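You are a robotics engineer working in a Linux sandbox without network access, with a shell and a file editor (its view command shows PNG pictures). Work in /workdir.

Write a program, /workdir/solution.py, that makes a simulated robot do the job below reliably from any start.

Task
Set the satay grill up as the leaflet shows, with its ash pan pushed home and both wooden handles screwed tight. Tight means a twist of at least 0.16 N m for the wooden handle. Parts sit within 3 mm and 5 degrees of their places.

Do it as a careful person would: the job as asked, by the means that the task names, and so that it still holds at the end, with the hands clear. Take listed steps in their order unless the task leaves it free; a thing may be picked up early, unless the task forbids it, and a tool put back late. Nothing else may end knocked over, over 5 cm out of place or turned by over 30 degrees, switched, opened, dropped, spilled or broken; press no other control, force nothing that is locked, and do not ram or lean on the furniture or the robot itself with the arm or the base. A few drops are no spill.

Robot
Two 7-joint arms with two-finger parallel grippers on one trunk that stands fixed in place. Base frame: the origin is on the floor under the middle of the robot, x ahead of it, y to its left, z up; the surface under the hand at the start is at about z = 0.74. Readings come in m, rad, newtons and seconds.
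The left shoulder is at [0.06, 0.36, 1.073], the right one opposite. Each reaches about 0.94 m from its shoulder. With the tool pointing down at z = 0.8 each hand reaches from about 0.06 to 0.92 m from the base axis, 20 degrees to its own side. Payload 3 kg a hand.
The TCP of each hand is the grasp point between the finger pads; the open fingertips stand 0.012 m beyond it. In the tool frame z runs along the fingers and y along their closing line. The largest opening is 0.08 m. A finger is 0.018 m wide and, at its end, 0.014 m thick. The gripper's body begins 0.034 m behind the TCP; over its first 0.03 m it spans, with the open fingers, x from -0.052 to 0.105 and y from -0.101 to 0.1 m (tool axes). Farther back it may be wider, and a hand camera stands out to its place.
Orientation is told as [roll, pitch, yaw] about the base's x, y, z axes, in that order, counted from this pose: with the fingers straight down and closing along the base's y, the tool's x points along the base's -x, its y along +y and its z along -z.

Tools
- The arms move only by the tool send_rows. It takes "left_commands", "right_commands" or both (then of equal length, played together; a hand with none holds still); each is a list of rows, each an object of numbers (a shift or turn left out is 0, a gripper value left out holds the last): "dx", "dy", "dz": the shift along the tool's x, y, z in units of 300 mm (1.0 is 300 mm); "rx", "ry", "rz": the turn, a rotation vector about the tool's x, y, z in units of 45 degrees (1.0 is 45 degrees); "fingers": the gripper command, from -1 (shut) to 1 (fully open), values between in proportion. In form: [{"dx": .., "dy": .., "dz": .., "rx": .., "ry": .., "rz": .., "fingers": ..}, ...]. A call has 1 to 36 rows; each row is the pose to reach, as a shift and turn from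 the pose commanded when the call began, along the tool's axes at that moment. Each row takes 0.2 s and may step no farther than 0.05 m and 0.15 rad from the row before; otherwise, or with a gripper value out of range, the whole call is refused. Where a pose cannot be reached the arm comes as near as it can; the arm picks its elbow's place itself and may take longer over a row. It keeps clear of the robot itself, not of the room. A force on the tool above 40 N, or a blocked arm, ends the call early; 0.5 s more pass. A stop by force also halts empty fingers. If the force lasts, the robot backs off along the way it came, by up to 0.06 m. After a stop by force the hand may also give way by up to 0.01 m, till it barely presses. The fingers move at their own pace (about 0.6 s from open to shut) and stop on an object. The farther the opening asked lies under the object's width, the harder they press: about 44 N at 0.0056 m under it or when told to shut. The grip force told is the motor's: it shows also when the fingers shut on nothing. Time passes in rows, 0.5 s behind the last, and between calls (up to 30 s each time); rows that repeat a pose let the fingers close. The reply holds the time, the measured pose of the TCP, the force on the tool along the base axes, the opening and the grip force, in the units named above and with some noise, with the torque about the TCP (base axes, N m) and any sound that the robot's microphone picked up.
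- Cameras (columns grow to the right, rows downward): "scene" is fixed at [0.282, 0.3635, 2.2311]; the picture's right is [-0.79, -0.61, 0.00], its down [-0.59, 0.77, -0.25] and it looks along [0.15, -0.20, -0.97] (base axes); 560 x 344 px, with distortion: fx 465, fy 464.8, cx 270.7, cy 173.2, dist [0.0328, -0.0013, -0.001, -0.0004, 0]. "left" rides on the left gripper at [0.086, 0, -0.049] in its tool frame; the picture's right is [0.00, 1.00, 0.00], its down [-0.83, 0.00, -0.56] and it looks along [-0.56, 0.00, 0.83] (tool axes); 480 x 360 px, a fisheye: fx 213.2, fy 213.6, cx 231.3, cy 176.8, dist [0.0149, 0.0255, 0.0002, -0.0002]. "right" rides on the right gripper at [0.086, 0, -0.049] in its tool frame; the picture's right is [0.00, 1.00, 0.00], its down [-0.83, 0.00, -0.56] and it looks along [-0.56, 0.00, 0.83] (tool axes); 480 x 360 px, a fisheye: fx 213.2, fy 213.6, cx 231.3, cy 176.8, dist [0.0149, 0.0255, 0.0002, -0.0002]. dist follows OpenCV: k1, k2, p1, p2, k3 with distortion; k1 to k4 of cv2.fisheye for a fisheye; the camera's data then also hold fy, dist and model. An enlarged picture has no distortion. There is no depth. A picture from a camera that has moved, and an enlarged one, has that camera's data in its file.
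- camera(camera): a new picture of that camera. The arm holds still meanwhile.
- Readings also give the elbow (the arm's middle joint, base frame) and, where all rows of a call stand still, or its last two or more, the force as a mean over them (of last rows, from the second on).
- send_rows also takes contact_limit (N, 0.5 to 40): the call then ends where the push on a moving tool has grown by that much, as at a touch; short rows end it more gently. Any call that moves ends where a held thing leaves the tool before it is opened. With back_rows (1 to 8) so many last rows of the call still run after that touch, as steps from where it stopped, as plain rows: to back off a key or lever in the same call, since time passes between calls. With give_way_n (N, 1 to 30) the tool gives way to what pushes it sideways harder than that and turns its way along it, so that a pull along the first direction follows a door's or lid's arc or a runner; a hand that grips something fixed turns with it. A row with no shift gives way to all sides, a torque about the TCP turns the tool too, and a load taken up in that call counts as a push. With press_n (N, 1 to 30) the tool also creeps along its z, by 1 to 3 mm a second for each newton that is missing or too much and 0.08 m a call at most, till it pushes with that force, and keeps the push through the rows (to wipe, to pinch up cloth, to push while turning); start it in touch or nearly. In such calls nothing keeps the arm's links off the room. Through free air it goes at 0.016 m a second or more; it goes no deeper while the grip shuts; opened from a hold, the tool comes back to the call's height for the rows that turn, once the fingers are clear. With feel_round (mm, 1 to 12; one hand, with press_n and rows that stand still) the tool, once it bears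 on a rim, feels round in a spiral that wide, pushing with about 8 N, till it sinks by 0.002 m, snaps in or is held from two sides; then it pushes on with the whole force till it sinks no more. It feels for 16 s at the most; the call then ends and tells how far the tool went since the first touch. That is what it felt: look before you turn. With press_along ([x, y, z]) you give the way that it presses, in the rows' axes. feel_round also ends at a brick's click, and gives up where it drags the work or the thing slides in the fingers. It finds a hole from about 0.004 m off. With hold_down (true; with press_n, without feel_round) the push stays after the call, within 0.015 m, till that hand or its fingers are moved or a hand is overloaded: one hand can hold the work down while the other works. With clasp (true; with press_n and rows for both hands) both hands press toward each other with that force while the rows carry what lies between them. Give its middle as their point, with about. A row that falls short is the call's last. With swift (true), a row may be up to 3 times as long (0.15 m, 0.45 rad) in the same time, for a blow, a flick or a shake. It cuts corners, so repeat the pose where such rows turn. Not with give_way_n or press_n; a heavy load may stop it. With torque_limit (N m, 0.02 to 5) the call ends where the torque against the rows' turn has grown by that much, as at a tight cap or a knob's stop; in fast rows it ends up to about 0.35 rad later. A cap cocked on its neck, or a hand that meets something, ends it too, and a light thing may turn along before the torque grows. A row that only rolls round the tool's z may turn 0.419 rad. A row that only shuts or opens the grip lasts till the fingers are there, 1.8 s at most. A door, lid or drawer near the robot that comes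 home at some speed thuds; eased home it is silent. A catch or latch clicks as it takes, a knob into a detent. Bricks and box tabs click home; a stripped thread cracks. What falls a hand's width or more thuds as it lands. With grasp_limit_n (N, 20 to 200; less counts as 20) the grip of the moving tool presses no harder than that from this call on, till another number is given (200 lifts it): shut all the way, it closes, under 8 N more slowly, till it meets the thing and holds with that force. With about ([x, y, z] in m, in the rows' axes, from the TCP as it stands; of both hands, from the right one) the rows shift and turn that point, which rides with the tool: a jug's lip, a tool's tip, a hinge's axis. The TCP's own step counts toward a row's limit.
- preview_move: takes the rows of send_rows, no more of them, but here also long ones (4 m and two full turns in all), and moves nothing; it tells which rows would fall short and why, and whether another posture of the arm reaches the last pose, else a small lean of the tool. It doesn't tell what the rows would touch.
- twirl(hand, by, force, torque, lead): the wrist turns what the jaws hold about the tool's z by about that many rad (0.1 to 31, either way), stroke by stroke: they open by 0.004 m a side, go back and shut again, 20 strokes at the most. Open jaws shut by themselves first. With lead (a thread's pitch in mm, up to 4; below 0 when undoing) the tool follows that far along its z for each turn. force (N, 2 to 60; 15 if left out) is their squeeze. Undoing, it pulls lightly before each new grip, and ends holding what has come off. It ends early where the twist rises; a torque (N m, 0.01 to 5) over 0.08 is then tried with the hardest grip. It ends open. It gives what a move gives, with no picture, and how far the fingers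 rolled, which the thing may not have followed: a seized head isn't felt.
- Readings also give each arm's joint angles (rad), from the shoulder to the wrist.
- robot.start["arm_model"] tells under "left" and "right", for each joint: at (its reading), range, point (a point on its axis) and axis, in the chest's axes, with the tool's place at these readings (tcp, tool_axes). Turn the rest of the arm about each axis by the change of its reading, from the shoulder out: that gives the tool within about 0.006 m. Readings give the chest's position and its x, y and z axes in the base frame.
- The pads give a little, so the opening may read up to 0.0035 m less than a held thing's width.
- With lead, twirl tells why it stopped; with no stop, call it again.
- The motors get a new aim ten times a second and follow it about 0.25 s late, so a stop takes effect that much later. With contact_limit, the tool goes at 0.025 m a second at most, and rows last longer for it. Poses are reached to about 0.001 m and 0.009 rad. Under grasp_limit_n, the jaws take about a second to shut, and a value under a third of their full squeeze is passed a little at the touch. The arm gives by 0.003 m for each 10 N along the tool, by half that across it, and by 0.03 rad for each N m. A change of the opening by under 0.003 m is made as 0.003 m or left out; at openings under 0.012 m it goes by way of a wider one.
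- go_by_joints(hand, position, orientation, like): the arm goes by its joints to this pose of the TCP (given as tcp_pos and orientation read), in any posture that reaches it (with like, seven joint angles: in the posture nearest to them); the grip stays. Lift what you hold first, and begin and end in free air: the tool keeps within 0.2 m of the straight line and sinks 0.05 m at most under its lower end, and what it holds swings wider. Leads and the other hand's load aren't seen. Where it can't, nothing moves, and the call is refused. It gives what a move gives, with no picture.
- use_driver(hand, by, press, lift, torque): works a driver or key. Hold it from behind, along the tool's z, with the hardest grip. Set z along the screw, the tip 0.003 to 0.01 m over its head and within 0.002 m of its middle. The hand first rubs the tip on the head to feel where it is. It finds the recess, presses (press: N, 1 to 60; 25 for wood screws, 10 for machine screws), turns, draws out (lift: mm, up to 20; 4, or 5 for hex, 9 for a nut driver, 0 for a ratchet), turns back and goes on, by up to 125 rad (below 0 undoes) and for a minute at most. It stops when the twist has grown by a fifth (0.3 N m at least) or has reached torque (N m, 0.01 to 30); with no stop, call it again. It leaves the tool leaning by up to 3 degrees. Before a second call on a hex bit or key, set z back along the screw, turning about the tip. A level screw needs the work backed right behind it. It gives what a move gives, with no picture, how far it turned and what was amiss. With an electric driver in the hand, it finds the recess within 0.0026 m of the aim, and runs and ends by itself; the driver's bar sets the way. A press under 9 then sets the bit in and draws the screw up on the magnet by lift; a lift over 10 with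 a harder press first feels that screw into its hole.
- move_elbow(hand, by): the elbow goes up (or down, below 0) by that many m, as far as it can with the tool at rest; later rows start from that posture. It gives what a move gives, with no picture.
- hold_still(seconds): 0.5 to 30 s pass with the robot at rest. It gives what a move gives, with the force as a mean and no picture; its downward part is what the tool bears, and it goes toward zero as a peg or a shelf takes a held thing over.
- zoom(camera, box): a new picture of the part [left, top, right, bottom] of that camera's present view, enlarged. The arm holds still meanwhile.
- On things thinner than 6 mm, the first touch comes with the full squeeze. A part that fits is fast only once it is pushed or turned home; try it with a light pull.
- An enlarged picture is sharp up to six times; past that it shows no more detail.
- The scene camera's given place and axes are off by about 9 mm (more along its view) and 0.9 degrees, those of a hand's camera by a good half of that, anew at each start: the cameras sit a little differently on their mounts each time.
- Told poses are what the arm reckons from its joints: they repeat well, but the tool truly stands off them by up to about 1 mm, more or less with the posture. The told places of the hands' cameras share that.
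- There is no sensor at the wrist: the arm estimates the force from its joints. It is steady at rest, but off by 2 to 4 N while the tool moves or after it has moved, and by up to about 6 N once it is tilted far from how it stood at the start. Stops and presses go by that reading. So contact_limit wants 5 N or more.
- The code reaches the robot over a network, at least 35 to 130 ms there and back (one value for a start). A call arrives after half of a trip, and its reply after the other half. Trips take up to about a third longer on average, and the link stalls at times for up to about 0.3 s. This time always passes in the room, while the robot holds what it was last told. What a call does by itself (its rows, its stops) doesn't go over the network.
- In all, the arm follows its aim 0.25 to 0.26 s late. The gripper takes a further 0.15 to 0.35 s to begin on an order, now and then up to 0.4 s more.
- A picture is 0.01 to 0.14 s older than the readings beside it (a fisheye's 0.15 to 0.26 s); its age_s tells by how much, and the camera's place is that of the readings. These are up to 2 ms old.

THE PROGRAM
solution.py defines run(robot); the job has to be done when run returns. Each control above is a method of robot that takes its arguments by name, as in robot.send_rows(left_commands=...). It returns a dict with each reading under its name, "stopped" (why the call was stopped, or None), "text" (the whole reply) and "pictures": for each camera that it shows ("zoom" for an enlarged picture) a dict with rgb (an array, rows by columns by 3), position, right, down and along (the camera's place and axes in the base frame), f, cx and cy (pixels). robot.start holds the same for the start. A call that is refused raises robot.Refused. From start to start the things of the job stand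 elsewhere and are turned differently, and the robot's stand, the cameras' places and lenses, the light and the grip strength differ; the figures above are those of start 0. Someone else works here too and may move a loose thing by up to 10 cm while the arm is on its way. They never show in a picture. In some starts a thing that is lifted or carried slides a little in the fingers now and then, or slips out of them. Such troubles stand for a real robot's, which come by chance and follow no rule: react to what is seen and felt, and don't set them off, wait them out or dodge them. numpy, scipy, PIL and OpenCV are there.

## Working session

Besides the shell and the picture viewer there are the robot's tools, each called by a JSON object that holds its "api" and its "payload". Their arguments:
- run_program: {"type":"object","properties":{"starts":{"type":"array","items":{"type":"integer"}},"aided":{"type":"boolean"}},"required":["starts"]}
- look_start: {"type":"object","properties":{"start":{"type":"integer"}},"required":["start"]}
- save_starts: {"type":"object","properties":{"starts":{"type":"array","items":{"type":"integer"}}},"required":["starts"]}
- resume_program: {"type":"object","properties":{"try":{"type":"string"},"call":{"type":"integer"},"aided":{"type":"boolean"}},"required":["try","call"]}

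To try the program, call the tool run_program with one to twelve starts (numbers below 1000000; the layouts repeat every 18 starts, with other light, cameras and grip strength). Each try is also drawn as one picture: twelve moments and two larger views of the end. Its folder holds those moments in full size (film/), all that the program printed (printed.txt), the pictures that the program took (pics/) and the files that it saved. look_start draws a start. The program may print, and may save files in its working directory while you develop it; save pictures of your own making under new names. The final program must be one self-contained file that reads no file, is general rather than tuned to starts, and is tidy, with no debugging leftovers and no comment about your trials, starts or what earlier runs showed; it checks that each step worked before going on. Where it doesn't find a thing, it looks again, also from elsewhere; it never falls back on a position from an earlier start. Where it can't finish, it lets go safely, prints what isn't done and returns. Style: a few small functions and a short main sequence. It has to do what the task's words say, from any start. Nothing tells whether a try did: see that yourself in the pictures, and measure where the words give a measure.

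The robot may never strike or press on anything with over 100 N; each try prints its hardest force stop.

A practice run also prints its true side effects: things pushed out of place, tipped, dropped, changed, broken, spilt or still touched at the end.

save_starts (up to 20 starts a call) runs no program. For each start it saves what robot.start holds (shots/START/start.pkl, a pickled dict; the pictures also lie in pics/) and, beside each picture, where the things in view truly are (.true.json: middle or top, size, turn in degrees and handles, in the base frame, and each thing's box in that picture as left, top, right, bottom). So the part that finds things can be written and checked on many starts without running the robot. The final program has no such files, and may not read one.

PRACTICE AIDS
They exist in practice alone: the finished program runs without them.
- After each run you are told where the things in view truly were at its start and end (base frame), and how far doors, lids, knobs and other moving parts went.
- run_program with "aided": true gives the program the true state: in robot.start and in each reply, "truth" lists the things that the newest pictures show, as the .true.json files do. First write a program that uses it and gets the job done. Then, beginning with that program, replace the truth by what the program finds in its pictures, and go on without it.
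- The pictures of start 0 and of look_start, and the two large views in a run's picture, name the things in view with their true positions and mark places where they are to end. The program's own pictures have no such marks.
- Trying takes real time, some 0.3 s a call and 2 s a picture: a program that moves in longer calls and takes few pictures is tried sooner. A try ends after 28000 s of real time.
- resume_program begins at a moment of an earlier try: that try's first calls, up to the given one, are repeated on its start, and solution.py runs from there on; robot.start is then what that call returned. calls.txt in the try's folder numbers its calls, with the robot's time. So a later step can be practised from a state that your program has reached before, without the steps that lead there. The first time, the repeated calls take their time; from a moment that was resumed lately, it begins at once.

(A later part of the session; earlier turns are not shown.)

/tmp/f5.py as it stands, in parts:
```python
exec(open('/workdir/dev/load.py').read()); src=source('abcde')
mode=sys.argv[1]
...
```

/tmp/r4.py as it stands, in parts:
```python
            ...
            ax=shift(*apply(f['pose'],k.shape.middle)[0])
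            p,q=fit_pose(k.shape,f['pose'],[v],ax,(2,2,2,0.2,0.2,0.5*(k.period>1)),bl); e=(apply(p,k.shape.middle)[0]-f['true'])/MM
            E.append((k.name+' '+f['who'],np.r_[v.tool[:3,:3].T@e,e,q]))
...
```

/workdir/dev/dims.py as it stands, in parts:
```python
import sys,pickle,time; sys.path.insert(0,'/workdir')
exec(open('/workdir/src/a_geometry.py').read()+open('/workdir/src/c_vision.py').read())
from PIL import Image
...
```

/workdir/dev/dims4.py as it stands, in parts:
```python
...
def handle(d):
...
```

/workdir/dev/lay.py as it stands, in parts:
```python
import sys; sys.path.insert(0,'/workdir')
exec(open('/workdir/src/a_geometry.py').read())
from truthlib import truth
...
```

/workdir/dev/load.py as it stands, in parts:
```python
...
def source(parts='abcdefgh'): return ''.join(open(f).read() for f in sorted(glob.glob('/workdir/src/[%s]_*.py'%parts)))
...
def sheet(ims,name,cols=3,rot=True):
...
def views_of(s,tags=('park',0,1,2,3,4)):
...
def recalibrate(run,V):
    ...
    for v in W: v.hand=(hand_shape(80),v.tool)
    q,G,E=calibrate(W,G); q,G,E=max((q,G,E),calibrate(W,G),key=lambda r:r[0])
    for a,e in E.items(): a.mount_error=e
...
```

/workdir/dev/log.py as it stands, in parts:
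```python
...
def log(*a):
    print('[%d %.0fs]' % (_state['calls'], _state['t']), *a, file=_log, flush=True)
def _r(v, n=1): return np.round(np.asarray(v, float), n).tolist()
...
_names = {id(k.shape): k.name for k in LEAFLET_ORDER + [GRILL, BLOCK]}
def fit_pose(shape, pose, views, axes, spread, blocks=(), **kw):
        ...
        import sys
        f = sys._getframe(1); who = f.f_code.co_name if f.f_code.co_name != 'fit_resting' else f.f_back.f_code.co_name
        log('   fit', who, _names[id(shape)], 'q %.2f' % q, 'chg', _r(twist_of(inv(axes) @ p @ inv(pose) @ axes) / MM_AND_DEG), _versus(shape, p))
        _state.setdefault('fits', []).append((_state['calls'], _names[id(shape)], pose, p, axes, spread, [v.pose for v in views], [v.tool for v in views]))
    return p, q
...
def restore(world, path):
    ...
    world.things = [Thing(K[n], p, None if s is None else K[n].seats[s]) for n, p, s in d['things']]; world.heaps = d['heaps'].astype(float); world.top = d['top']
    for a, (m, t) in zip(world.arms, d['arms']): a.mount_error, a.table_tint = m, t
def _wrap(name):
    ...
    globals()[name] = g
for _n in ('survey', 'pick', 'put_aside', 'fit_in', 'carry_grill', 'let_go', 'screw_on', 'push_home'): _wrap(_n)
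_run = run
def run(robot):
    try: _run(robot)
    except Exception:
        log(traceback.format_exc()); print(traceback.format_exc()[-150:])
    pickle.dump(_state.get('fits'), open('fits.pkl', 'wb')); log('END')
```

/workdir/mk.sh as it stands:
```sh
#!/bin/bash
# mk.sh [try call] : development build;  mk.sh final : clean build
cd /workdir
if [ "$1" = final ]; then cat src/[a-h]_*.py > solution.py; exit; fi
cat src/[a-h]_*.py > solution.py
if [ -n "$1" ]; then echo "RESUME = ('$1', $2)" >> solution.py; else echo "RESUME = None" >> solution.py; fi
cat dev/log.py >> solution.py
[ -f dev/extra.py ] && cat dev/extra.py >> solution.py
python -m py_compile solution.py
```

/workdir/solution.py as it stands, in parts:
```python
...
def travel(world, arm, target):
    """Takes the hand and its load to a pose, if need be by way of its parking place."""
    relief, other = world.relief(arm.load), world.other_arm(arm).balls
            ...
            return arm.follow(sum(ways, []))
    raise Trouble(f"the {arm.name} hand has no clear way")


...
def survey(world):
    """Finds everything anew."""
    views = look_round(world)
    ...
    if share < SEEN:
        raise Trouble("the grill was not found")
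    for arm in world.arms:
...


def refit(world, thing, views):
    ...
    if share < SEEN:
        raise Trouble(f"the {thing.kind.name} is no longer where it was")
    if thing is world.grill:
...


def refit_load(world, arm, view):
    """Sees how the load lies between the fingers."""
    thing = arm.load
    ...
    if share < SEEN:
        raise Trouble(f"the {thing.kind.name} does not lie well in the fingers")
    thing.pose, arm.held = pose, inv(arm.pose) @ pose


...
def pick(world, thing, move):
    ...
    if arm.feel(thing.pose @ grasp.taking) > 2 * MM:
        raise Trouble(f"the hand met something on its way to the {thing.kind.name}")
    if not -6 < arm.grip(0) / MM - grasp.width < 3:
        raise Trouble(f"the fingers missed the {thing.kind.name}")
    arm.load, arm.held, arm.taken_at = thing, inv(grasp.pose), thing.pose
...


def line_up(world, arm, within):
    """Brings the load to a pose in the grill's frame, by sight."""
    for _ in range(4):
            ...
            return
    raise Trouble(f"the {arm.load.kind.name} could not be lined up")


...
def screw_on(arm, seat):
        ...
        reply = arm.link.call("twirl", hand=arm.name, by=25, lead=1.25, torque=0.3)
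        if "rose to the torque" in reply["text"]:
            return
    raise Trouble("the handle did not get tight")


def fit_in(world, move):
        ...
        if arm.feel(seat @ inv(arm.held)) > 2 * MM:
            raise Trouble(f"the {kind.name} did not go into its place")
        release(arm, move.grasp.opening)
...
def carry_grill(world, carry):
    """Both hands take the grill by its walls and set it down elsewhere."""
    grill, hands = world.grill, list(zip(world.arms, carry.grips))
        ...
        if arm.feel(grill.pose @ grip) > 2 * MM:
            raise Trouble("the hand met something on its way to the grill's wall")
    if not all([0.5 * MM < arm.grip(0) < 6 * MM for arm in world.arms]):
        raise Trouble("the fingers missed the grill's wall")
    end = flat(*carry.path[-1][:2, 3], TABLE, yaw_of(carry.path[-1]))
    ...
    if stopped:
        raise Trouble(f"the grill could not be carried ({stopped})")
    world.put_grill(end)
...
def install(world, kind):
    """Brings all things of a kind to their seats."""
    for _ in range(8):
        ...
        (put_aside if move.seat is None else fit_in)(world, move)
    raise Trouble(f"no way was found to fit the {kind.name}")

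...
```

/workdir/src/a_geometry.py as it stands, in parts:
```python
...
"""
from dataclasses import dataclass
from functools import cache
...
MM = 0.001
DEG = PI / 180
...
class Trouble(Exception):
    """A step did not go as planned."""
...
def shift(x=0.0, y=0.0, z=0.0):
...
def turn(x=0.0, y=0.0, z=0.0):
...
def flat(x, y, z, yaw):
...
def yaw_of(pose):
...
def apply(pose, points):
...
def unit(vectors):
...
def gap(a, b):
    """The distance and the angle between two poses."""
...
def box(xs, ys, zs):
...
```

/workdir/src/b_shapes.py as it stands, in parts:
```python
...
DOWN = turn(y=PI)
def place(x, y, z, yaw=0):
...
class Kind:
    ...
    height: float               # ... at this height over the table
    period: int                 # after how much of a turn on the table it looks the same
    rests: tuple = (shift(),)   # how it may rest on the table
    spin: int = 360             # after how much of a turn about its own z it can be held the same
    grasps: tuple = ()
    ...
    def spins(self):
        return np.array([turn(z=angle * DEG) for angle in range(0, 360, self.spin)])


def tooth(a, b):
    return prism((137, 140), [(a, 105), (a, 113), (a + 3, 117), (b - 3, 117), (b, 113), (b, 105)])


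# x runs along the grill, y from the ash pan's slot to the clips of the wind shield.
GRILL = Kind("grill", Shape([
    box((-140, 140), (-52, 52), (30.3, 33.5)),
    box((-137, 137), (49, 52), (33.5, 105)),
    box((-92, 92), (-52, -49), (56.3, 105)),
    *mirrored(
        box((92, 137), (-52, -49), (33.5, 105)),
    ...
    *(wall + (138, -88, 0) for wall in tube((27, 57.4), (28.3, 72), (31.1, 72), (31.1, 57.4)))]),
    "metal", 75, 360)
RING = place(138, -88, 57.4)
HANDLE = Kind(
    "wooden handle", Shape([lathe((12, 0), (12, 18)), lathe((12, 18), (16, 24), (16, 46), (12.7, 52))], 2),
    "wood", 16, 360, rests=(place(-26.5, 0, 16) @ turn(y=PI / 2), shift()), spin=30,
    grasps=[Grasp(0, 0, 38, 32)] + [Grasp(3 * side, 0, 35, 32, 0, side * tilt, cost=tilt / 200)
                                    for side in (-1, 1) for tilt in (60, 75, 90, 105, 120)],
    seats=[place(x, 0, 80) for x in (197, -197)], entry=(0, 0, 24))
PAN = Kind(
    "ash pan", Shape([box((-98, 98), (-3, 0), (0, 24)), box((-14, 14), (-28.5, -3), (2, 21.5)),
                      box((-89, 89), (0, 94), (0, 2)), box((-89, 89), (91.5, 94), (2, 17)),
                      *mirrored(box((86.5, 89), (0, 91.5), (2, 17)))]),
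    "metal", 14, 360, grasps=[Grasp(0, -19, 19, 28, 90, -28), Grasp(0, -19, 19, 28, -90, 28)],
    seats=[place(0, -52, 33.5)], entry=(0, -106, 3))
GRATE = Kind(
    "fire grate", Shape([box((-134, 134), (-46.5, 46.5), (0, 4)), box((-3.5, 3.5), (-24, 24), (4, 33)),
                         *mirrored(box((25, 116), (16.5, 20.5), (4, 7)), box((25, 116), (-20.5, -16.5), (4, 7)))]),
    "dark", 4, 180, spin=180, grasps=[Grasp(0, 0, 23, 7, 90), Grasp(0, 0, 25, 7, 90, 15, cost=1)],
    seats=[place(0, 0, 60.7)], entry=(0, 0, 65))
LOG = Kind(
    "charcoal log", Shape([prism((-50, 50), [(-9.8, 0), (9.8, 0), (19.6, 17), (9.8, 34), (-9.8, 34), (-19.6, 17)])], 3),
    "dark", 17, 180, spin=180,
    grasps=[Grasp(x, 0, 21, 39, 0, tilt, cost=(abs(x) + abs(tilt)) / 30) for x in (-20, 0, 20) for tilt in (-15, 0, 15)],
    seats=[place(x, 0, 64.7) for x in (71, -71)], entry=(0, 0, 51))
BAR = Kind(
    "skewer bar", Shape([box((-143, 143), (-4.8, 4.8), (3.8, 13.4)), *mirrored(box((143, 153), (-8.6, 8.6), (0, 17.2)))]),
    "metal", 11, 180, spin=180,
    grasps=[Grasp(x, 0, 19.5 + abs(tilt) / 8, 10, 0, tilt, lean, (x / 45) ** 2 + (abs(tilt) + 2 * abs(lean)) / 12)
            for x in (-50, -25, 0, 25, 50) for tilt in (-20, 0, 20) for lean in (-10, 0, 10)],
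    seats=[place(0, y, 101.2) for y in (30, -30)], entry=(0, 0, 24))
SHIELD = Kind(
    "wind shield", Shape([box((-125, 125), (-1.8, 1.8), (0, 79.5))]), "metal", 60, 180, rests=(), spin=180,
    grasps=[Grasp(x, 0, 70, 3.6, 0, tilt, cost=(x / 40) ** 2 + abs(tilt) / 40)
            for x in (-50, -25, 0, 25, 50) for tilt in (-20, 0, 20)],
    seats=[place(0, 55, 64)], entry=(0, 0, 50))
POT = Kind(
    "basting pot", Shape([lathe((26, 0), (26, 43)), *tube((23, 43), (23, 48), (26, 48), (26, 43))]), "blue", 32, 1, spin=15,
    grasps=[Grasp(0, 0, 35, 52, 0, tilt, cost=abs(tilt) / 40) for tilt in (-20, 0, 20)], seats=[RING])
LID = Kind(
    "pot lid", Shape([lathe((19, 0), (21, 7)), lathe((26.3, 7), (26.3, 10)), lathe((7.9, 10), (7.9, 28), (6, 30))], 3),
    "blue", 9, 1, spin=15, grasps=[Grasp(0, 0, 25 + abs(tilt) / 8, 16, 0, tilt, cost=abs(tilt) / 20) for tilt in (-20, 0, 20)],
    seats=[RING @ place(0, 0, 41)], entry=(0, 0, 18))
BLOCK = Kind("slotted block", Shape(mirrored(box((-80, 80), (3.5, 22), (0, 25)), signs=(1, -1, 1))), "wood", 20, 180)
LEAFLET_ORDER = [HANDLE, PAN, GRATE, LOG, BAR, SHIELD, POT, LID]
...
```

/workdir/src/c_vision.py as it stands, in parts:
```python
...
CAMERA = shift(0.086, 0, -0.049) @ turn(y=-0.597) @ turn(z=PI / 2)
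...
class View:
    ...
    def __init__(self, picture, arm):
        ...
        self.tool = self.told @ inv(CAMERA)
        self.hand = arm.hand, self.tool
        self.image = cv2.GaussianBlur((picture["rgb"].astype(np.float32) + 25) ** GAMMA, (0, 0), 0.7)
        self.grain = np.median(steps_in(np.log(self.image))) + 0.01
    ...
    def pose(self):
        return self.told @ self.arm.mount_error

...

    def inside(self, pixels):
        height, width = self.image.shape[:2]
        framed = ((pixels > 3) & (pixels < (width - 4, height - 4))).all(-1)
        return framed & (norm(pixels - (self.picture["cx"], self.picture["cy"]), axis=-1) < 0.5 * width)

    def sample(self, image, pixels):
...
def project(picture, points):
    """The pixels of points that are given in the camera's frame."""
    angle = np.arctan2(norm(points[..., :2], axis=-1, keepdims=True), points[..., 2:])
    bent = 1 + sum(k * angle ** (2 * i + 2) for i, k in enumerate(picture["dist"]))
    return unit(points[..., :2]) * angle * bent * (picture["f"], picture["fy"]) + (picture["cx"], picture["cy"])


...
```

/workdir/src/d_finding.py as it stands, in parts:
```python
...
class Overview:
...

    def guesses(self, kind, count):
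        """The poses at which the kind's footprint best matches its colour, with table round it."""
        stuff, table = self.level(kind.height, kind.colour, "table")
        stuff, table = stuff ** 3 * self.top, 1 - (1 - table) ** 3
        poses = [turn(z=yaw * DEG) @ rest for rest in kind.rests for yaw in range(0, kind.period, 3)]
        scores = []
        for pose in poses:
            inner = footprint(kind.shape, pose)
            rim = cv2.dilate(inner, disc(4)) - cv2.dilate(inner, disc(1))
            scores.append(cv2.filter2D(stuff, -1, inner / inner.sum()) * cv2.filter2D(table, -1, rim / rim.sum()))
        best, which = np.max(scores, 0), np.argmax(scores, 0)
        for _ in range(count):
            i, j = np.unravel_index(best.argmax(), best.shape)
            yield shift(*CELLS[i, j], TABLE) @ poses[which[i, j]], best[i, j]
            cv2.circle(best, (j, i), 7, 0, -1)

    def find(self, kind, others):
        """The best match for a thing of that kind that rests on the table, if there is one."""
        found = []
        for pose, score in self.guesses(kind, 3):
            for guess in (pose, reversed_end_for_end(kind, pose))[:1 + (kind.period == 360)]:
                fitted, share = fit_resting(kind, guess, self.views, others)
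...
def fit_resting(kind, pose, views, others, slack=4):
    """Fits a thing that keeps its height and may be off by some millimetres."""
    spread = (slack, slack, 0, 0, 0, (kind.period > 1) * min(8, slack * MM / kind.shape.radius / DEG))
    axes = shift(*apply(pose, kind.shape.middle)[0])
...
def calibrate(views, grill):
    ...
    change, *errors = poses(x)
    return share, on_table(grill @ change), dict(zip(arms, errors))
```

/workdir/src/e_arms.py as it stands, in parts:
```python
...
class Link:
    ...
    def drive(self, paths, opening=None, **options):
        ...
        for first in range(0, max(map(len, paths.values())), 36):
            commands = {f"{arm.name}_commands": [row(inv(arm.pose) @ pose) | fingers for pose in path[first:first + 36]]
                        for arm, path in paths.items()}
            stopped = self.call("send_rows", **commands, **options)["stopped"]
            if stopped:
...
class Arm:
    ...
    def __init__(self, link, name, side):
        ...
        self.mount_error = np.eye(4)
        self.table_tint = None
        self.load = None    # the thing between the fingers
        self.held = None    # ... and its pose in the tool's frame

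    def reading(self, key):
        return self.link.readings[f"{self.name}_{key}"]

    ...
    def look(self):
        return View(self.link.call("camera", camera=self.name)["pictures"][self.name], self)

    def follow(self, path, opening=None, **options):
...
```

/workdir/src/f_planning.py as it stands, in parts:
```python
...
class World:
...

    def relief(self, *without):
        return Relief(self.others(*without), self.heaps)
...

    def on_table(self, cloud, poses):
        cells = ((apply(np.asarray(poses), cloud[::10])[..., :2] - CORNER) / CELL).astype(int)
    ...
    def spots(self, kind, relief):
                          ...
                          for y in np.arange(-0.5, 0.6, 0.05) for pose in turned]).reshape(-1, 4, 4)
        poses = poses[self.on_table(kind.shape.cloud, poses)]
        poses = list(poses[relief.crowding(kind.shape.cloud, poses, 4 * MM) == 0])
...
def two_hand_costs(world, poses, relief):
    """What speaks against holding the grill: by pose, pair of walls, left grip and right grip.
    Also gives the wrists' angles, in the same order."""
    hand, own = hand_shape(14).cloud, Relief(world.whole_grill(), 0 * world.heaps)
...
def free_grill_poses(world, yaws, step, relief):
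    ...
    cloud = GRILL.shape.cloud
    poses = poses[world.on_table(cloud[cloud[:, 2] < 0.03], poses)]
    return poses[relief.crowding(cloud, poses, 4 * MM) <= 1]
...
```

View /workdir/pics/a.png

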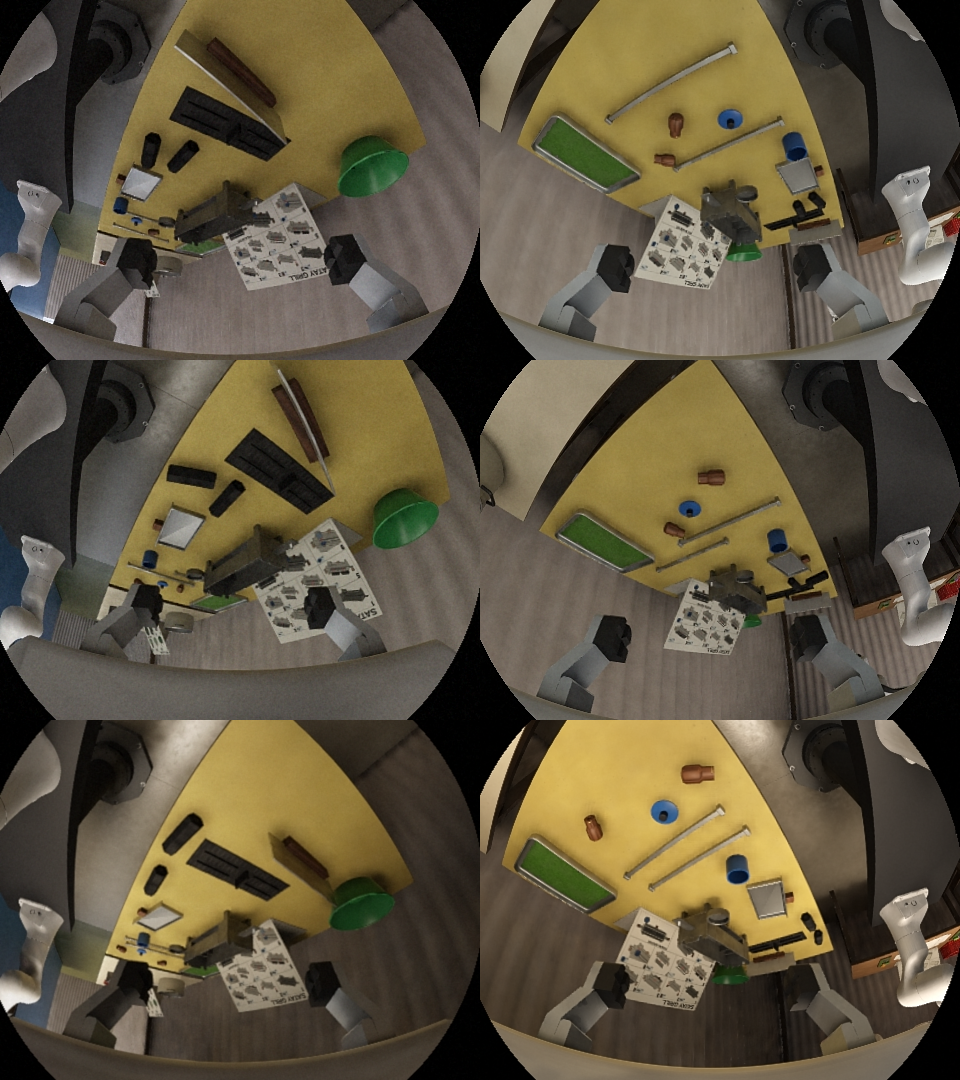

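```bash
cd /workdir && python - <<'E'
s=open('src/c_vision.py').read()
s=s.replace('''    def inside(self, pixels):
        height, width = self.image.shape[:2]
        framed = ((pixels > 3) & (pixels < (width - 4, height - 4))).all(-1)
        return framed & (norm(pixels - (self.picture["cx"], self.picture["cy"]), axis=-1) < 0.5 * width)
''','''    def inside(self, pixels):
        height, width = self.image.shape[:2]
        framed = ((pixels > 3) & (pixels < (width - 4, height - 4))).all(-1)
        return framed & (norm(pixels - (self.picture["cx"], self.picture["cy"]), axis=-1) < 1.12 * self.picture["f"])
''')
s=s.replace('''    """The pixels of points that are given in the camera's frame."""
    angle = np.arctan2(norm(points[..., :2], axis=-1, keepdims=True), points[..., 2:])
    bent = 1 + sum(k * angle ** (2 * i + 2) for i, k in enumerate(picture["dist"]))
    return unit(points[..., :2]) * angle * bent * (picture["f"], picture["fy"]) + (picture["cx"], picture["cy"])
''','''    """The pixels of points that are given in the camera's frame, in a fisheye or an enlarged picture."""
    angle = np.arctan2(norm(points[..., :2], axis=-1, keepdims=True), points[..., 2:])
    if "dist" in picture:
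        radius = angle * (1 + sum(k * angle ** (2 * i + 2) for i, k in enumerate(picture["dist"])))
    else:
        radius = np.tan(angle.clip(max=1.5))
    return unit(points[..., :2]) * radius * (picture["f"], picture.get("fy", picture["f"])) + (picture["cx"], picture["cy"])
''')
s=s.replace('''        self.hand = arm.hand, self.tool
''','''        self.hand, self.correction = (arm.hand, self.tool), np.eye(4)
''')
s=s.replace("        return self.told @ self.arm.mount_error","        return self.correction @ self.told @ self.arm.mount_error")
open('src/c_vision.py','w').write(s)

s=open('src/e_arms.py').read()
s=s.replace('''        self.table_tint = None
        self.load = None    # the thing between the fingers
        self.held = None    # ... and its pose in the tool's frame
''','''        self.table_tint = None
        self.picture = None
        self.load = None        # the thing between the fingers
        self.held = None        # ... its pose in the tool's frame
        self.taken_at = None    # ... and where it was picked up
''')
s=s.replace('''        return View(self.link.call("camera", camera=self.name)["pictures"][self.name], self)
''','''        self.picture = self.link.call("camera", camera=self.name)["pictures"][self.name]
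        return View(self.picture, self)

    def zoom(self, points):
        """An enlarged picture of the points."""
        pixels = project(self.picture, apply(inv(self.pose @ CAMERA), points))
        middle, half = (pixels.min(0) + pixels.max(0)) / 2, np.clip(np.ptp(pixels, axis=0).max() / 2, 40, 170)
        middle = middle.clip(half, np.array(self.picture["rgb"].shape[1::-1]) - half)
        frame = [round(edge) for edge in (*middle - half, *middle + half)]
        return View(self.link.call("zoom", camera=self.name, box=frame)["pictures"]["zoom"], self)
''')
open('src/e_arms.py','w').write(s)

s=open('src/f_planning.py').read()
s=s.replace('''    def relief(self, *without):''','''    def blocks(self, thing):
        """What may hide a thing from a camera."""
        loads = {arm.load: arm.pose @ arm.held for arm in self.arms if arm.load}
        bodies = [(other.kind.shape, loads.get(other, other.pose)) for other in self.others(thing)]
        return bodies + [(arm.hand, arm.pose) for arm in self.arms]

    def relief(self, *without):''')
s=s.replace('''    """What speaks against holding the grill: by pose, pair of walls, left grip and right grip.
    Also gives the wrists' angles, in the same order."""''','''    """What speaks against holding the grill: by pose, and by pair of walls, left grip and right grip."""''')
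s=s.replace("    def on_table(self, cloud, poses):","    def supports(self, cloud, poses):").replace("self.on_table(","self.supports(").replace("world.on_table(","world.supports(")
open('src/f_planning.py','w').write(s)
E
cat > src/g_steps.py <<'E'


# ---------------------------------------------------------------- looking and travelling

LOOKOUTS = [(0.52, 0.12, 1.05, 0), (0.62, -0.08, 1.03, 55), (0.73, 0.06, 1.03, -180), (0.73, 0.42, 1.05, -90),
            (0.5, 0.52, 1.08, 0)]
SEARCH_ORDER = [GRATE, PAN, LOG, POT, LID, HANDLE, BAR]
WORK_SPACE = box((-215, 215), (-115, 60), (20, 150)) * MM
SEEN, GLIMPSED = 0.45, 0.25


def travel(world, arm, target):
    """Takes the hand and its load to a pose, if need be by way of its parking place."""
    relief, other = world.relief(arm.load), world.other_arm(arm).balls
    lowest = 0.06 if arm.load else 0.15
    for stops in ([target], [arm.parked, target]):
        ways = [find_way(arm, a, b, relief, arm.cloud, other, lowest) for a, b in zip([arm.pose, *stops], stops)]
        if all(ways):
            return arm.follow(sum(ways, []))
    raise Trouble(f"the {arm.name} hand has no clear way")


def park(world, *arms):
    for arm in arms:
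        if gap(arm.pose, arm.parked)[0] > 0.01:
            travel(world, arm, arm.parked)
        if arm.reading("opening") < 0.075:
            arm.grip(0.08)


def look_round(world):
    views = []
    park(world, *world.arms)
    for arm in world.arms:
        for x, y, z, yaw in LOOKOUTS:
            travel(world, arm, flat(x, arm.side * y + 0.03, z, arm.side * yaw * DEG) @ DOWN)
            views.append(arm.look())
        park(world, arm)
        views.append(arm.look())
    return views


def find_grill(world, views):
    """Finds the grill; the first time, it also serves to calibrate the cameras."""
    guesses = [guess for guess, _ in Overview(views).guesses(GRILL, 3)]
    if world.things:
        pose, share = max((fit_resting(GRILL, guess, views, []) for guess in [on_table(world.grill.pose), *guesses]),
                          key=lambda fit: fit[1])
    else:
        fits = [calibrate(views, guess) for guess in guesses]
        fits.append(calibrate(views, max(fits, key=lambda fit: fit[1])[0]))
        pose, share, errors = max(fits, key=lambda fit: fit[1])
        for arm in world.arms:
            arm.mount_error = errors[arm]
    if share < SEEN:
        raise Trouble("the grill was not found")
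    return pose


def survey(world):
    """Finds everything anew."""
    views = look_round(world)
    pose = find_grill(world, views)
    if world.things:
        world.put_grill(pose)
    things, overview = world.whole_grill() or [Thing(GRILL, pose)], Overview(views)
    for thing in things:
        overview.strike(thing)
    for kind in [kind for kind in SEARCH_ORDER for _ in kind.seats] + [BLOCK]:
        if sum(thing.kind is kind for thing in things) < max(1, len(kind.seats)) and (thing := overview.find(kind, things)):
            things.append(thing)
            overview.strike(thing)
    if things[-1].kind is BLOCK and not any(thing.kind is SHIELD for thing in things):
        block = things[-1].pose
        pose, share = fit_pose(SHIELD.shape, block @ place(0, 0, 8), views, block, (15, 1, 0, 0, 0, 0.5), [t.body for t in things])
        if share > SEEN:
            things.append(Thing(SHIELD, pose))
            overview.strike(things[-1])
    world.things, world.heaps, world.top = things, overview.heaps(), overview.top


def refit(world, thing, views):
    """Corrects the pose of a loose thing that should still be about where it was."""
    pose, share = fit_resting(thing.kind, thing.pose, views, world.others(thing), 2)
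    if share < SEEN:
        raise Trouble(f"the {thing.kind.name} is no longer where it was")
    thing.pose = pose


def fit_grill(world, view, slack):
    level = on_table(world.grill.pose)
    spread = (slack, slack, 1.2, 0.2, 0.2, slack / 4)
    return fit_pose(GRILL.shape, level, [view], level @ place(0, 0, 70), spread, world.blocks(world.grill))


def look_at_grill(world, arm):
    """Refits the grill. Gives the arm's own view of it and one from the other arm that agrees with that."""
    own, side = arm.look(), world.other_arm(arm).zoom(apply(world.grill.pose, WORK_SPACE))
    from_side, share = fit_grill(world, side, 3)
    if share < SEEN:
        raise Trouble("the grill is no longer where it was")
    world.put_grill(from_side)
    pose, share = fit_grill(world, own, 1.5)
    if share > GLIMPSED:
        world.put_grill(pose)
        side.correction = pose @ inv(from_side)
    return [own, side]


def refit_load(world, arm, views):
    """Sees how the load lies between the fingers."""
    thing = arm.load
    pose, share = fit_pose(thing.kind.shape, arm.pose @ arm.held, views, arm.pose, (4, 0.6, 3, 0.5, 4, 0.3), world.blocks(thing))
    if share < GLIMPSED:
        raise Trouble(f"the {thing.kind.name} does not lie well in the fingers")
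    thing.pose, arm.held = pose, inv(arm.pose) @ pose


def near(kind, pose, other, millimetres, degrees):
    distance, angle = gap(pose @ shift(*kind.shape.middle), other @ shift(*kind.shape.middle))
    return distance < millimetres * MM and angle < degrees * DEG


def check_seated(world, thing, views):
    """Whether a fitted thing is seen in its place. If it is seen elsewhere, it is loose again."""
    kind, axes = thing.kind, shift(*thing.middle) @ turn(z=yaw_of(world.grill.pose))
    pose, share = fit_pose(kind.shape, thing.pose, views, axes, (2, 2, 2, 1, 1, kind.spin > 30), world.blocks(thing))
    return share > GLIMPSED and near(kind, pose, thing.pose, 3, 4)


# ---------------------------------------------------------------- picking up and putting down

def pick(world, thing, move):
    arm, grasp = move.arm, move.grasp
    thing.pose = move.start
    park(world, world.other_arm(arm))
    arm.grip(grasp.opening * MM)
    travel(world, arm, HOVER @ thing.pose @ grasp.taking)
    refit(world, thing, [arm.look()])
    arm.settle(shift(z=0.03) @ thing.pose @ grasp.taking)
    refit(world, thing, [arm.look()])
    if arm.feel(thing.pose @ grasp.taking) > 2 * MM:
        raise Trouble(f"the hand met something on its way to the {thing.kind.name}")
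    if not max(-6, 1 - grasp.width) < arm.grip(0) / MM - grasp.width < 3:
        raise Trouble(f"the fingers missed the {thing.kind.name}")
    arm.load, arm.held, arm.taken_at = thing, inv(grasp.pose), thing.pose
    arm.follow(straight(arm.pose, shift(z=0.03) @ arm.pose, 0.007))
    refit_load(world, arm, [arm.look()])


def release(arm, opening):
    arm.load.pose, arm.load = arm.pose @ arm.held, None
    arm.grip(opening * MM)


def withdraw(arm):
    arm.follow(straight(arm.pose, HOVER @ arm.pose, 0.012))


def put_aside(world, move):
    arm, thing = move.arm, move.arm.load
    travel(world, arm, shift(z=0.03) @ move.end @ inv(arm.held))
    refit_load(world, arm, [arm.look()])
    arm.settle(shift(z=0.015) @ move.end @ inv(arm.held))
    if arm.feel(shift(z=-1 * MM) @ move.end @ inv(arm.held)) > 5 * MM:
        raise Trouble(f"the {thing.kind.name} could not be put down")
    release(arm, move.grasp.opening)
    thing.pose = move.end
    withdraw(arm)


def line_up(world, arm, within):
    """Brings the load to a pose in the grill's frame, by sight."""
    for _ in range(4):
        refit_load(world, arm, look_at_grill(world, arm))
        close = near(arm.load.kind, arm.load.pose, world.grill.pose @ within, 2.5, 1.5)
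        arm.settle(world.grill.pose @ within @ inv(arm.held))
        if close:
            return
    raise Trouble(f"the {arm.load.kind.name} could not be lined up")


def push_home(world, arm, within):
    """Pushes the load lightly into its place and looks whether it is there."""
    kind = arm.load.kind
    arm.feel(world.grill.pose @ place(*-2.5 * unit(np.array(kind.entry))) @ within @ inv(arm.held))
    refit_load(world, arm, look_at_grill(world, arm))
    return near(kind, arm.load.pose, world.grill.pose @ within, 2.8, 3)


def feel_onto_stud(world, arm, within):
    seat = world.grill.pose @ within
    if arm.feel(shift(z=4 * MM) @ seat @ inv(arm.held)) > 3 * MM:
        arm.link.call("send_rows", **{f"{arm.name}_commands": [{}] * 4}, press_n=10, feel_round=4)
    return (arm.pose @ arm.held)[2, 3] - seat[2, 3] < 7 * MM


def insert(world, arm, within):
    """Takes the load into its place. Where that fails, it backs out the way it came."""
    kind = arm.load.kind
    for _ in range(3):
        line_up(world, arm, place(*kind.entry) @ within)
        outside = arm.pose
        with suppress(Trouble):
            if (feel_onto_stud if kind is HANDLE else push_home)(world, arm, within):
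                return
        arm.follow(straight(arm.pose, outside, 0.004))
    raise Trouble(f"the {kind.name} did not go into its place")


def screw_tight(arm, handle):
    arm.settle(flat(*handle.pose[:3, 3], yaw_of(handle.pose)) @ HANDLE.grasps[0].pose)
    for _ in range(3):
        if "rose to the torque" in arm.link.call("twirl", hand=arm.name, by=25, lead=1.25, torque=0.3)["text"]:
            return
    raise Trouble("the handle did not get tight")


def fit_in(world, move):
    arm, thing = move.arm, move.arm.load
    within = inv(world.grill.pose) @ move.end
    travel(world, arm, world.entry(thing.kind, move) @ inv(arm.held))
    insert(world, arm, within)
    release(arm, move.grasp.opening)
    if thing.kind is HANDLE:
        screw_tight(arm, thing)
    thing.pose, thing.seat = world.grill.pose @ within, move.seat
    withdraw(arm)
    if not check_seated(world, thing, look_at_grill(world, arm)):
        print(f"the {thing.kind.name} does not sit well")


def carry_grill(world, carry):
    """Both hands take the grill by its walls and set it down elsewhere."""
    grill, hands = world.grill, list(zip(world.arms, carry.grips))
    park(world, *world.arms)
    for arm, grip in hands:
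        arm.grip(14 * MM)
        travel(world, arm, HOVER @ grill.pose @ grip)
    refit(world, grill, [arm.look() for arm in world.arms])
    for arm, grip in hands:
        arm.settle(shift(z=0.035) @ grill.pose @ grip)
        if arm.feel(grill.pose @ grip) > 2 * MM:
            raise Trouble("the hand met something on its way to the grill's wall")
    if not all([0.5 * MM < arm.grip(0) < 6 * MM for arm in world.arms]):
        raise Trouble("the fingers missed the grill's wall")
    end = on_table(carry.path[-1])
    poses = [*straight(grill.pose, carry.path[0], 0.004), *carry.path, *straight(carry.path[-1], end, 0.004)]
    stopped = world.arms[0].link.drive({arm: [pose @ inv(grill.pose) @ arm.pose for pose in poses] for arm in world.arms})
    if stopped:
        raise Trouble(f"the grill could not be carried ({stopped})")
    world.put_grill(end)
    for arm in world.arms:
        arm.grip(14 * MM)
    for arm in world.arms:
        withdraw(arm)
    refit(world, grill, [arm.look() for arm in world.arms])


def let_go(world):
    """Sets down what a hand still holds, if it can where it came from, and takes the hands up."""
    for arm in world.arms:
        if arm.load and arm.reading("opening") > 1 * MM:
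            with suppress(Trouble):
                travel(world, arm, shift(z=0.03) @ arm.taken_at @ inv(arm.held))
            arm.feel(shift(z=TABLE - 2 * MM - apply(arm.pose, arm.cloud)[:, 2].min()) @ arm.pose)
        arm.load = None
        arm.grip(min(0.08, max(arm.reading("opening") + 8 * MM, 14 * MM)))
    for arm in world.arms:
        with suppress(Trouble):
            arm.follow(straight(arm.pose, raised(arm.pose, TABLE + 0.19), 0.012))


def install(world, kind):
    """Brings all things of a kind to their seats."""
    for _ in range(8):
        if not world.free_seats(kind):
            return
        if not world.loose(kind):
            raise Trouble(f"a {kind.name} was not found")
        cost, move, thing = min(((*world.next_move(thing), thing) for thing in world.loose(kind)), key=lambda plan: plan[0])
        if move is None:
            break
        pick(world, thing, move)
        (put_aside if move.seat is None else fit_in)(world, move)
    raise Trouble(f"no way was found to fit the {kind.name}")
E
cat > src/h_main.py <<'E'


def run(robot):
    link = Link(robot)
    world = World([Arm(link, "left", 1), Arm(link, "right", -1)])
    for attempt in range(4):
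        try:
            survey(world)
            if len(world.whole_grill()) == 1:
                for carry in plan_grill(world)[1]:
                    carry_grill(world, carry)
            for kind in LEAFLET_ORDER:
                install(world, kind)
            park(world, *world.arms)
            return
        except Trouble as trouble:
            print(trouble)
            let_go(world)
E
python - <<'E'
s=open('/workdir/src/a_geometry.py').read()
s=s.replace("from dataclasses import dataclass","from contextlib import suppress\nfrom dataclasses import dataclass")
open('/workdir/src/a_geometry.py','w').write(s)
s=open('/workdir/src/d_finding.py').read()
s=s.replace("return share, on_table(grill @ change), dict(zip(arms, errors))","return on_table(grill @ change), share, dict(zip(arms, errors))")
open('/workdir/src/d_finding.py','w').write(s)
s=open('/workdir/dev/load.py').read()
s=s.replace("q,G,E=calibrate(W,G); q,G,E=max((q,G,E),calibrate(W,G),key=lambda r:r[0])","G,q,E=calibrate(W,G); G,q,E=max((G,q,E),calibrate(W,G),key=lambda r:r[1])")
open('/workdir/dev/load.py','w').write(s)
for f in ('/tmp/f4.py','/tmp/f5.py','/tmp/t5.py'):
    s=open(f).read().replace("q,G,E=","G,q,E=").replace("max(R,key=lambda r:r[0])","max(R,key=lambda r:r[1]); G,q,E=max((G,q,E),calibrate(V,G),key=lambda r:r[1])"); open(f,'w').write(s)
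E
export OMP_NUM_THREADS=1 OPENBLAS_NUM_THREADS=1; python /tmp/t5.py 0 1 2 3 4 5 6 7 8 > /tmp/a1.txt & python /tmp/t5.py 9 10 11 12 13 14 15 16 17 > /tmp/a2.txt; wait; cat /tmp/a1.txt /tmp/a2.txt
```

```text
0 grill 0.8, grate 0.5, pan 0.3, log 0.4, log 0.9, pot 0.3, lid 0.5, handle 0.6, handle 1.0, bar 1.0, bar 0.9, block 1.2, shield 0.6 q0.84 44
1 grill 0.7, grate 1.2, pan 0.9, log 1.1, log 0.7, pot 2.0, lid 1.5, handle 1.5, handle 1.4, bar 0.6, bar 1.3, block 0.4, shield 0.5 q0.80 46
2 grill 0.9, grate 1.4, pan 1.1, log 1.0, log 1.0, pot 0.7, lid 1.1, handle 1.1, handle 0.9, bar 1.0, bar 1.4, block 0.9, shield 1.5 q0.86 44
3 grill 0.4, grate 0.5, pan 0.7, log 0.5, log 0.6, pot 0.6, lid 1.4, handle 0.3, handle 1.3, bar 1.2, bar 1.3, block 0.8, shield 1.0 q0.82 42
4 grill 0.7, grate 0.8, pan 0.6, log 0.3, log 0.3, pot 0.4, lid 0.6, handle 1.1, handle 0.8, bar 0.9, bar 1.1, block 1.3, shield 1.0 q0.81 42
5 grill 0.7, grate 1.1, pan 0.6, log 0.7, log 0.2, pot 0.2, lid 1.1, handle 0.6, handle 1.3, bar 0.7, bar 0.4, block 0.8, shield 0.8 q0.89 41
6 grill 1.1, grate 0.5, pan 0.6, log 0.8, log 0.3, pot 0.1, lid 1.3, handle 0.8, handle 0.5, bar 0.0, bar 0.2, block 0.5, shield 0.2 q0.91 41
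7 grill 0.8, grate 0.7, pan 1.1, log 1.2, log 1.0, pot 0.6, lid 1.2, handle 1.8, handle 2.5, bar 0.6, bar 1.4, block 1.1, shield 1.3 q0.82 50
8 grill 1.1, grate 1.2, pan 1.8, log 0.8, log 1.3, pot 1.4, lid 1.0, handle 1.1, handle 1.0, bar 0.2, bar 0.9, block 2.3, shield 1.8 q0.78 50
9 grill 0.6, grate 0.9, pan 0.9, log 0.7, log 0.4, pot 1.1, lid 0.6, handle 1.2, handle 0.4, bar 1.2, bar 1.1, block 0.9, shield 1.0 q0.92 44
10 grill 1.5, grate 1.4, pan 1.0, log 1.5, log 1.1, pot 1.6, lid 1.4, handle 1.2, handle 1.4, bar 1.7, bar 1.2, block 1.2, shield 1.0 q0.84 46
11 grill 0.7, grate 0.8, pan 1.0, log 1.2, log 0.4, pot 1.6, lid 1.3, handle 1.3, handle 2.4, bar 1.1, bar 2.1, block 0.3, shield 0.1 q0.83 44
12 grill 0.6, grate 0.9, pan 1.3, log 1.3, log 1.0, pot 1.3, lid 0.9, handle 0.6, handle 1.3, bar 0.5, bar 0.9, block 0.6, shield 0.2 q0.90 43
13 grill 0.6, grate 0.5, pan 0.9, log 1.0, log 0.6, pot 1.1, lid 2.4, handle 2.6, handle 2.8, bar 2.0, bar 1.4, block 0.6, shield 0.4 q0.88 42
14 grill 1.0, grate 0.5, pan 1.2, log 0.3, log 0.2, pot 1.1, lid 1.1, handle 1.3, handle 1.4, bar 1.4, bar 1.0, block 0.3, shield 0.5 q0.85 41
15 grill 0.3, grate 0.5, pan 0.6, log 0.6, log 0.6, pot 0.4, lid 1.0, handle 0.6, wooden handle MISSING, bar 1.0, bar 0.8, block 1.2, shield 1.0 q0.83 41
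16 grill 1.1, grate 0.4, pan 0.9, log 0.3, log 1.0, pot 1.9, lid 1.3, handle 1.8, handle 0.8, bar 1.6, bar 1.5, block 1.2, shield 1.2 q0.84 49
17 grill 0.7, grate 1.0, pan 1.8, log 1.2, log 0.7, pot 1.3, lid 1.4, handle 1.7, handle 1.3, bar 1.8, bar 0.5, block 1.1, shield 1.0 q0.93 50
```

```bash
cd /workdir && cat > /tmp/t6.py <<'E'
exec(open('/workdir/dev/load.py').read()); exec(source('abcde'))
np.set_printoptions(suppress=True,linewidth=200,precision=3)
s=15; V,A,T=views_of(s); G0=[x[2] for x in T if x[0]=='grill'][0]
G,q,E=calibrate(V,G0)
for a in A: a.mount_error=E[a]
K={k.name:k for k in LEAFLET_ORDER+[GRILL,BLOCK]}
things=[Thing(K[n],p) for n,p in pickle.load(open(f'dev/world{s}.pkl','rb'))['things']]
print([(x[0],x[2][:3,3]) for x in T if x[0]=='handle'],[t.pose[:3,3] for t in things if t.kind is HANDLE])
things=things[:8]
P=Overview(V)
for t in things: P.strike(t)
for pose,score in P.guesses(HANDLE,3):
    for g in (pose,reversed_end_for_end(HANDLE,pose)):
        p,q=fit_resting(HANDLE,g,V,things); print(score,g[:3,3],p[:3,3],q)
H=[x[2] for x in T if x[0]=='handle']
ims=[]
for h in H:
    for v in sorted(V,key=lambda v:norm(v.pose[:3,3]-h[:3,3]))[:4]:
        u,w=v.pixels(apply(inv(v.pose),h[:3,3]))[0].round().astype(int)
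        im=np.pad(v.picture['rgb'],((40,40),(40,40),(0,0)))[max(w,0):w+80,max(u,0):u+80]
        if im.size: ims.append(cv2.resize(im,(240,240),interpolation=cv2.INTER_CUBIC))
sheet(ims,'pics/a.png',4,False)
E
python /tmp/t6.py
```

```text
[('handle', array([ 0.58 , -0.274,  0.756])), ('handle', array([ 0.422, -0.354,  0.756]))] [array([ 0.58 , -0.274,  0.756])]
0.72967917 [ 0.447 -0.331  0.74 ] [ 0.449 -0.33   0.74 ] 0.393542757417103
0.72967917 [ 0.447 -0.331  0.74 ] [ 0.449 -0.33   0.74 ] 0.39092495636998253
0.36347154 [0.648 0.548 0.74 ] [0.644 0.553 0.74 ] 0.3336724313326551
0.36347154 [0.648 0.548 0.74 ] [0.644 0.553 0.74 ] 0.33537206931702346
0.3630668 [ 0.438 -0.378  0.756] [ 0.422 -0.356  0.756] 0.8249566724436742
0.3630668 [ 0.444 -0.324  0.756] [ 0.458 -0.318  0.756] 0.6468978102189781
```

View /workdir/pics/a.png

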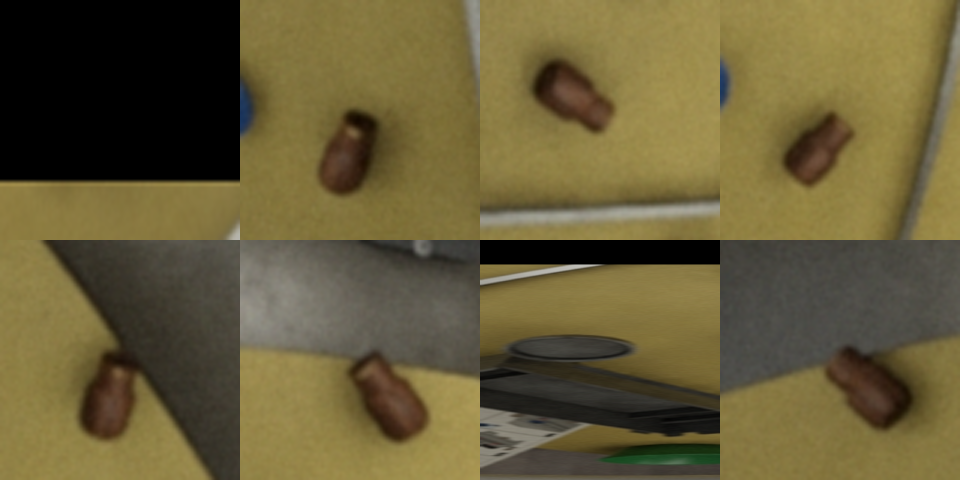

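```bash
cd /workdir && python - <<'E'
s=open('src/d_finding.py').read()
a=s.index("    def guesses(self"); b=s.index("    def find(self")
s=s[:a]+'''    def guesses(self, kind, count):
        """For each way to rest: where the footprint best matches the kind's colour, with table round it."""
        stuff, table = self.level(kind.height, kind.colour, "table")
        stuff, table = stuff ** 3 * self.top, np.maximum(1 - (1 - table) ** 3, 1 - self.top)
        for rest in kind.rests:
            poses = [turn(z=yaw * DEG) @ rest for yaw in range(0, kind.period_on(rest), 3)]
            scores = []
            for pose in poses:
                inner = footprint(kind.shape, pose)
                rim = cv2.dilate(inner, disc(4)) - cv2.dilate(inner, disc(1))
                scores.append(cv2.filter2D(stuff, -1, inner / inner.sum()) * cv2.filter2D(table, -1, rim / rim.sum()))
            best, which = np.max(scores, 0), np.argmax(scores, 0)
            for _ in range(count):
                i, j = np.unravel_index(best.argmax(), best.shape)
                yield shift(*CELLS[i, j], TABLE) @ poses[which[i, j]], best[i, j]
                cv2.circle(best, (j, i), 7, 0, -1)

'''+s[b:]
s=s.replace("[:1 + (kind.period == 360)]","[:1 + (kind.period_on(pose) == 360)]")
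s=s.replace("(kind.period > 1) * min(8","(kind.period_on(pose) > 1) * min(8")
open('src/d_finding.py','w').write(s)

s=open('src/b_shapes.py').read()
s=s.replace('''    period: int                 # after how much of a turn on the table it looks the same
''','')
s=s.replace("# after how much of a turn about its own z it can be held the same","# after how much of a turn about its own z it is the same; 30 or less: round")
s=s.replace('''        return np.array([turn(z=angle * DEG) for angle in range(0, 360, self.spin)])
''','''        return np.array([turn(z=angle * DEG) for angle in range(0, 360, self.spin)])

    def period_on(self, rest):
        """After how much of a turn on the table it looks the same, resting like that."""
        if abs(rest[2, 2]) < 0.9:
            return 360
        return self.spin if self.spin > 30 else 1
''')
for a,b in [('"metal", 75, 360)','"metal", 75)'),('"wood", 16, 360,','"wood", 16,'),('"metal", 14, 360,','"metal", 14,'),('"dark", 4, 180,','"dark", 4,'),('"dark", 17, 180,','"dark", 17,'),
            ('"metal", 11, 180,','"metal", 11,'),('"metal", 60, 180,','"metal", 60,'),('"blue", 32, 1,','"blue", 32,'),('"blue", 9, 1,','"blue", 9,'),('"wood", 20, 180)','"wood", 20, spin=180)')]:
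    assert a in s,a; s=s.replace(a,b)
open('src/b_shapes.py','w').write(s)
s=open('src/f_planning.py').read()
s=s.replace('''for rest in kind.rests
                  for yaw in range(0, kind.period if kind.spin > 30 or rest[2, 2] < 0.5 else 1, 30)]''','''for rest in kind.rests for yaw in range(0, kind.period_on(rest), 30)]''')
open('src/f_planning.py','w').write(s)
s=open('/tmp/t5.py').read().replace("per=kind.period;","per=kind.period_on(pose);"); open('/tmp/t5.py','w').write(s)
s=open('/tmp/r4.py').read().replace("k.period>1","k.period_on(f['pose'])>1"); open('/tmp/r4.py','w').write(s)

s=open('dev/log.py').read()
s=s.replace("print('[%d %.0fs]' % (_state['calls'], _state['t']), *a","print('[%d %.0fs]' % (_state['calls'], _state['t']), *a")
s=s.replace("who = f.f_code.co_name if f.f_code.co_name != 'fit_resting' else f.f_back.f_code.co_name","who = f.f_code.co_name if f.f_code.co_name != 'fit_resting' else f.f_back.f_code.co_name\n        if who == 'fit_grill': who = 'own' if 'dist' in views[0].picture else 'side'")
s=s.replace("[v.tool for v in views]))","[v.tool for v in views], [(_names.get(id(b), None) or round(2000 * abs(b.solids[0][:, 1]).min()), P) for b, P in blocks]))")
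s=s.replace("a.mount_error, a.table_tint = m, t","a.mount_error, a.table_tint = m, t; a.picture = dict(__import__('json').load(open(os.path.dirname(path) + '/pics/000_%s.json' % a.name)), rgb=np.zeros((360, 480, 3)))")
s=s.replace("'screw_on', 'push_home'","'screw_tight', 'push_home', 'feel_onto_stud'")
s=s.replace("    try: _run(robot)\n","    import socket; log('START', time.strftime('%H:%M:%S'), socket.gethostname(), os.cpu_count(), os.getcwd())\n    try: _run(robot)\n")
s=s.replace("log('END')","log('END', time.strftime('%H:%M:%S'), 'cpu %.0f' % time.process_time())")
open('dev/log.py','w').write(s)
E
grep -n "period" src/*.py | cut -c1-150; export OMP_NUM_THREADS=1 OPENBLAS_NUM_THREADS=1; python /tmp/t5.py 15 7 > /tmp/a1.txt & python /tmp/t5.py 13 16 > /tmp/a2.txt; wait; cat /tmp/a1.txt /tmp/a2.txt; ./mk.sh
```

```text
src/b_shapes.py:40:    def period_on(self, rest):
src/d_finding.py:101:            poses = [turn(z=yaw * DEG) @ rest for yaw in range(0, kind.period_on(rest), 3)]
src/d_finding.py:117:            for guess in (pose, reversed_end_for_end(kind, pose))[:1 + (kind.period_on(pose) == 360)]:
src/d_finding.py:145:    spread = (slack, slack, 0, 0, 0, (kind.period_on(pose) > 1) * min(8, slack * MM / kind.shape.radius / DEG))
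src/f_planning.py:142:        turned = [turn(z=yaw * DEG) @ rest for rest in kind.rests for yaw in range(0, kind.period_on(rest), 30)]
15 grill 0.3, grate 0.5, pan 0.6, log 0.6, log 0.6, pot 0.4, lid 1.0, handle 0.6, handle 1.7, bar 1.0, bar 0.8, block 1.2, shield 1.0 q0.83 52
7 grill 0.8, grate 0.7, pan 1.1, log 1.2, log 1.0, pot 0.6, lid 1.2, handle 1.8, handle 2.5, bar 0.6, bar 1.4, block 1.1, shield 1.3 q0.82 51
13 grill 0.6, grate 0.5, pan 0.9, log 1.0, log 0.6, pot 1.1, lid 2.4, handle 2.6, handle 2.8, bar 2.0, bar 1.4, block 0.6, shield 0.4 q0.88 53
16 grill 1.1, grate 0.4, pan 0.9, log 0.3, log 1.0, pot 1.9, lid 1.3, handle 1.8, handle 0.8, bar 1.6, bar 1.5, block 1.2, shield 1.2 q0.84 50
```

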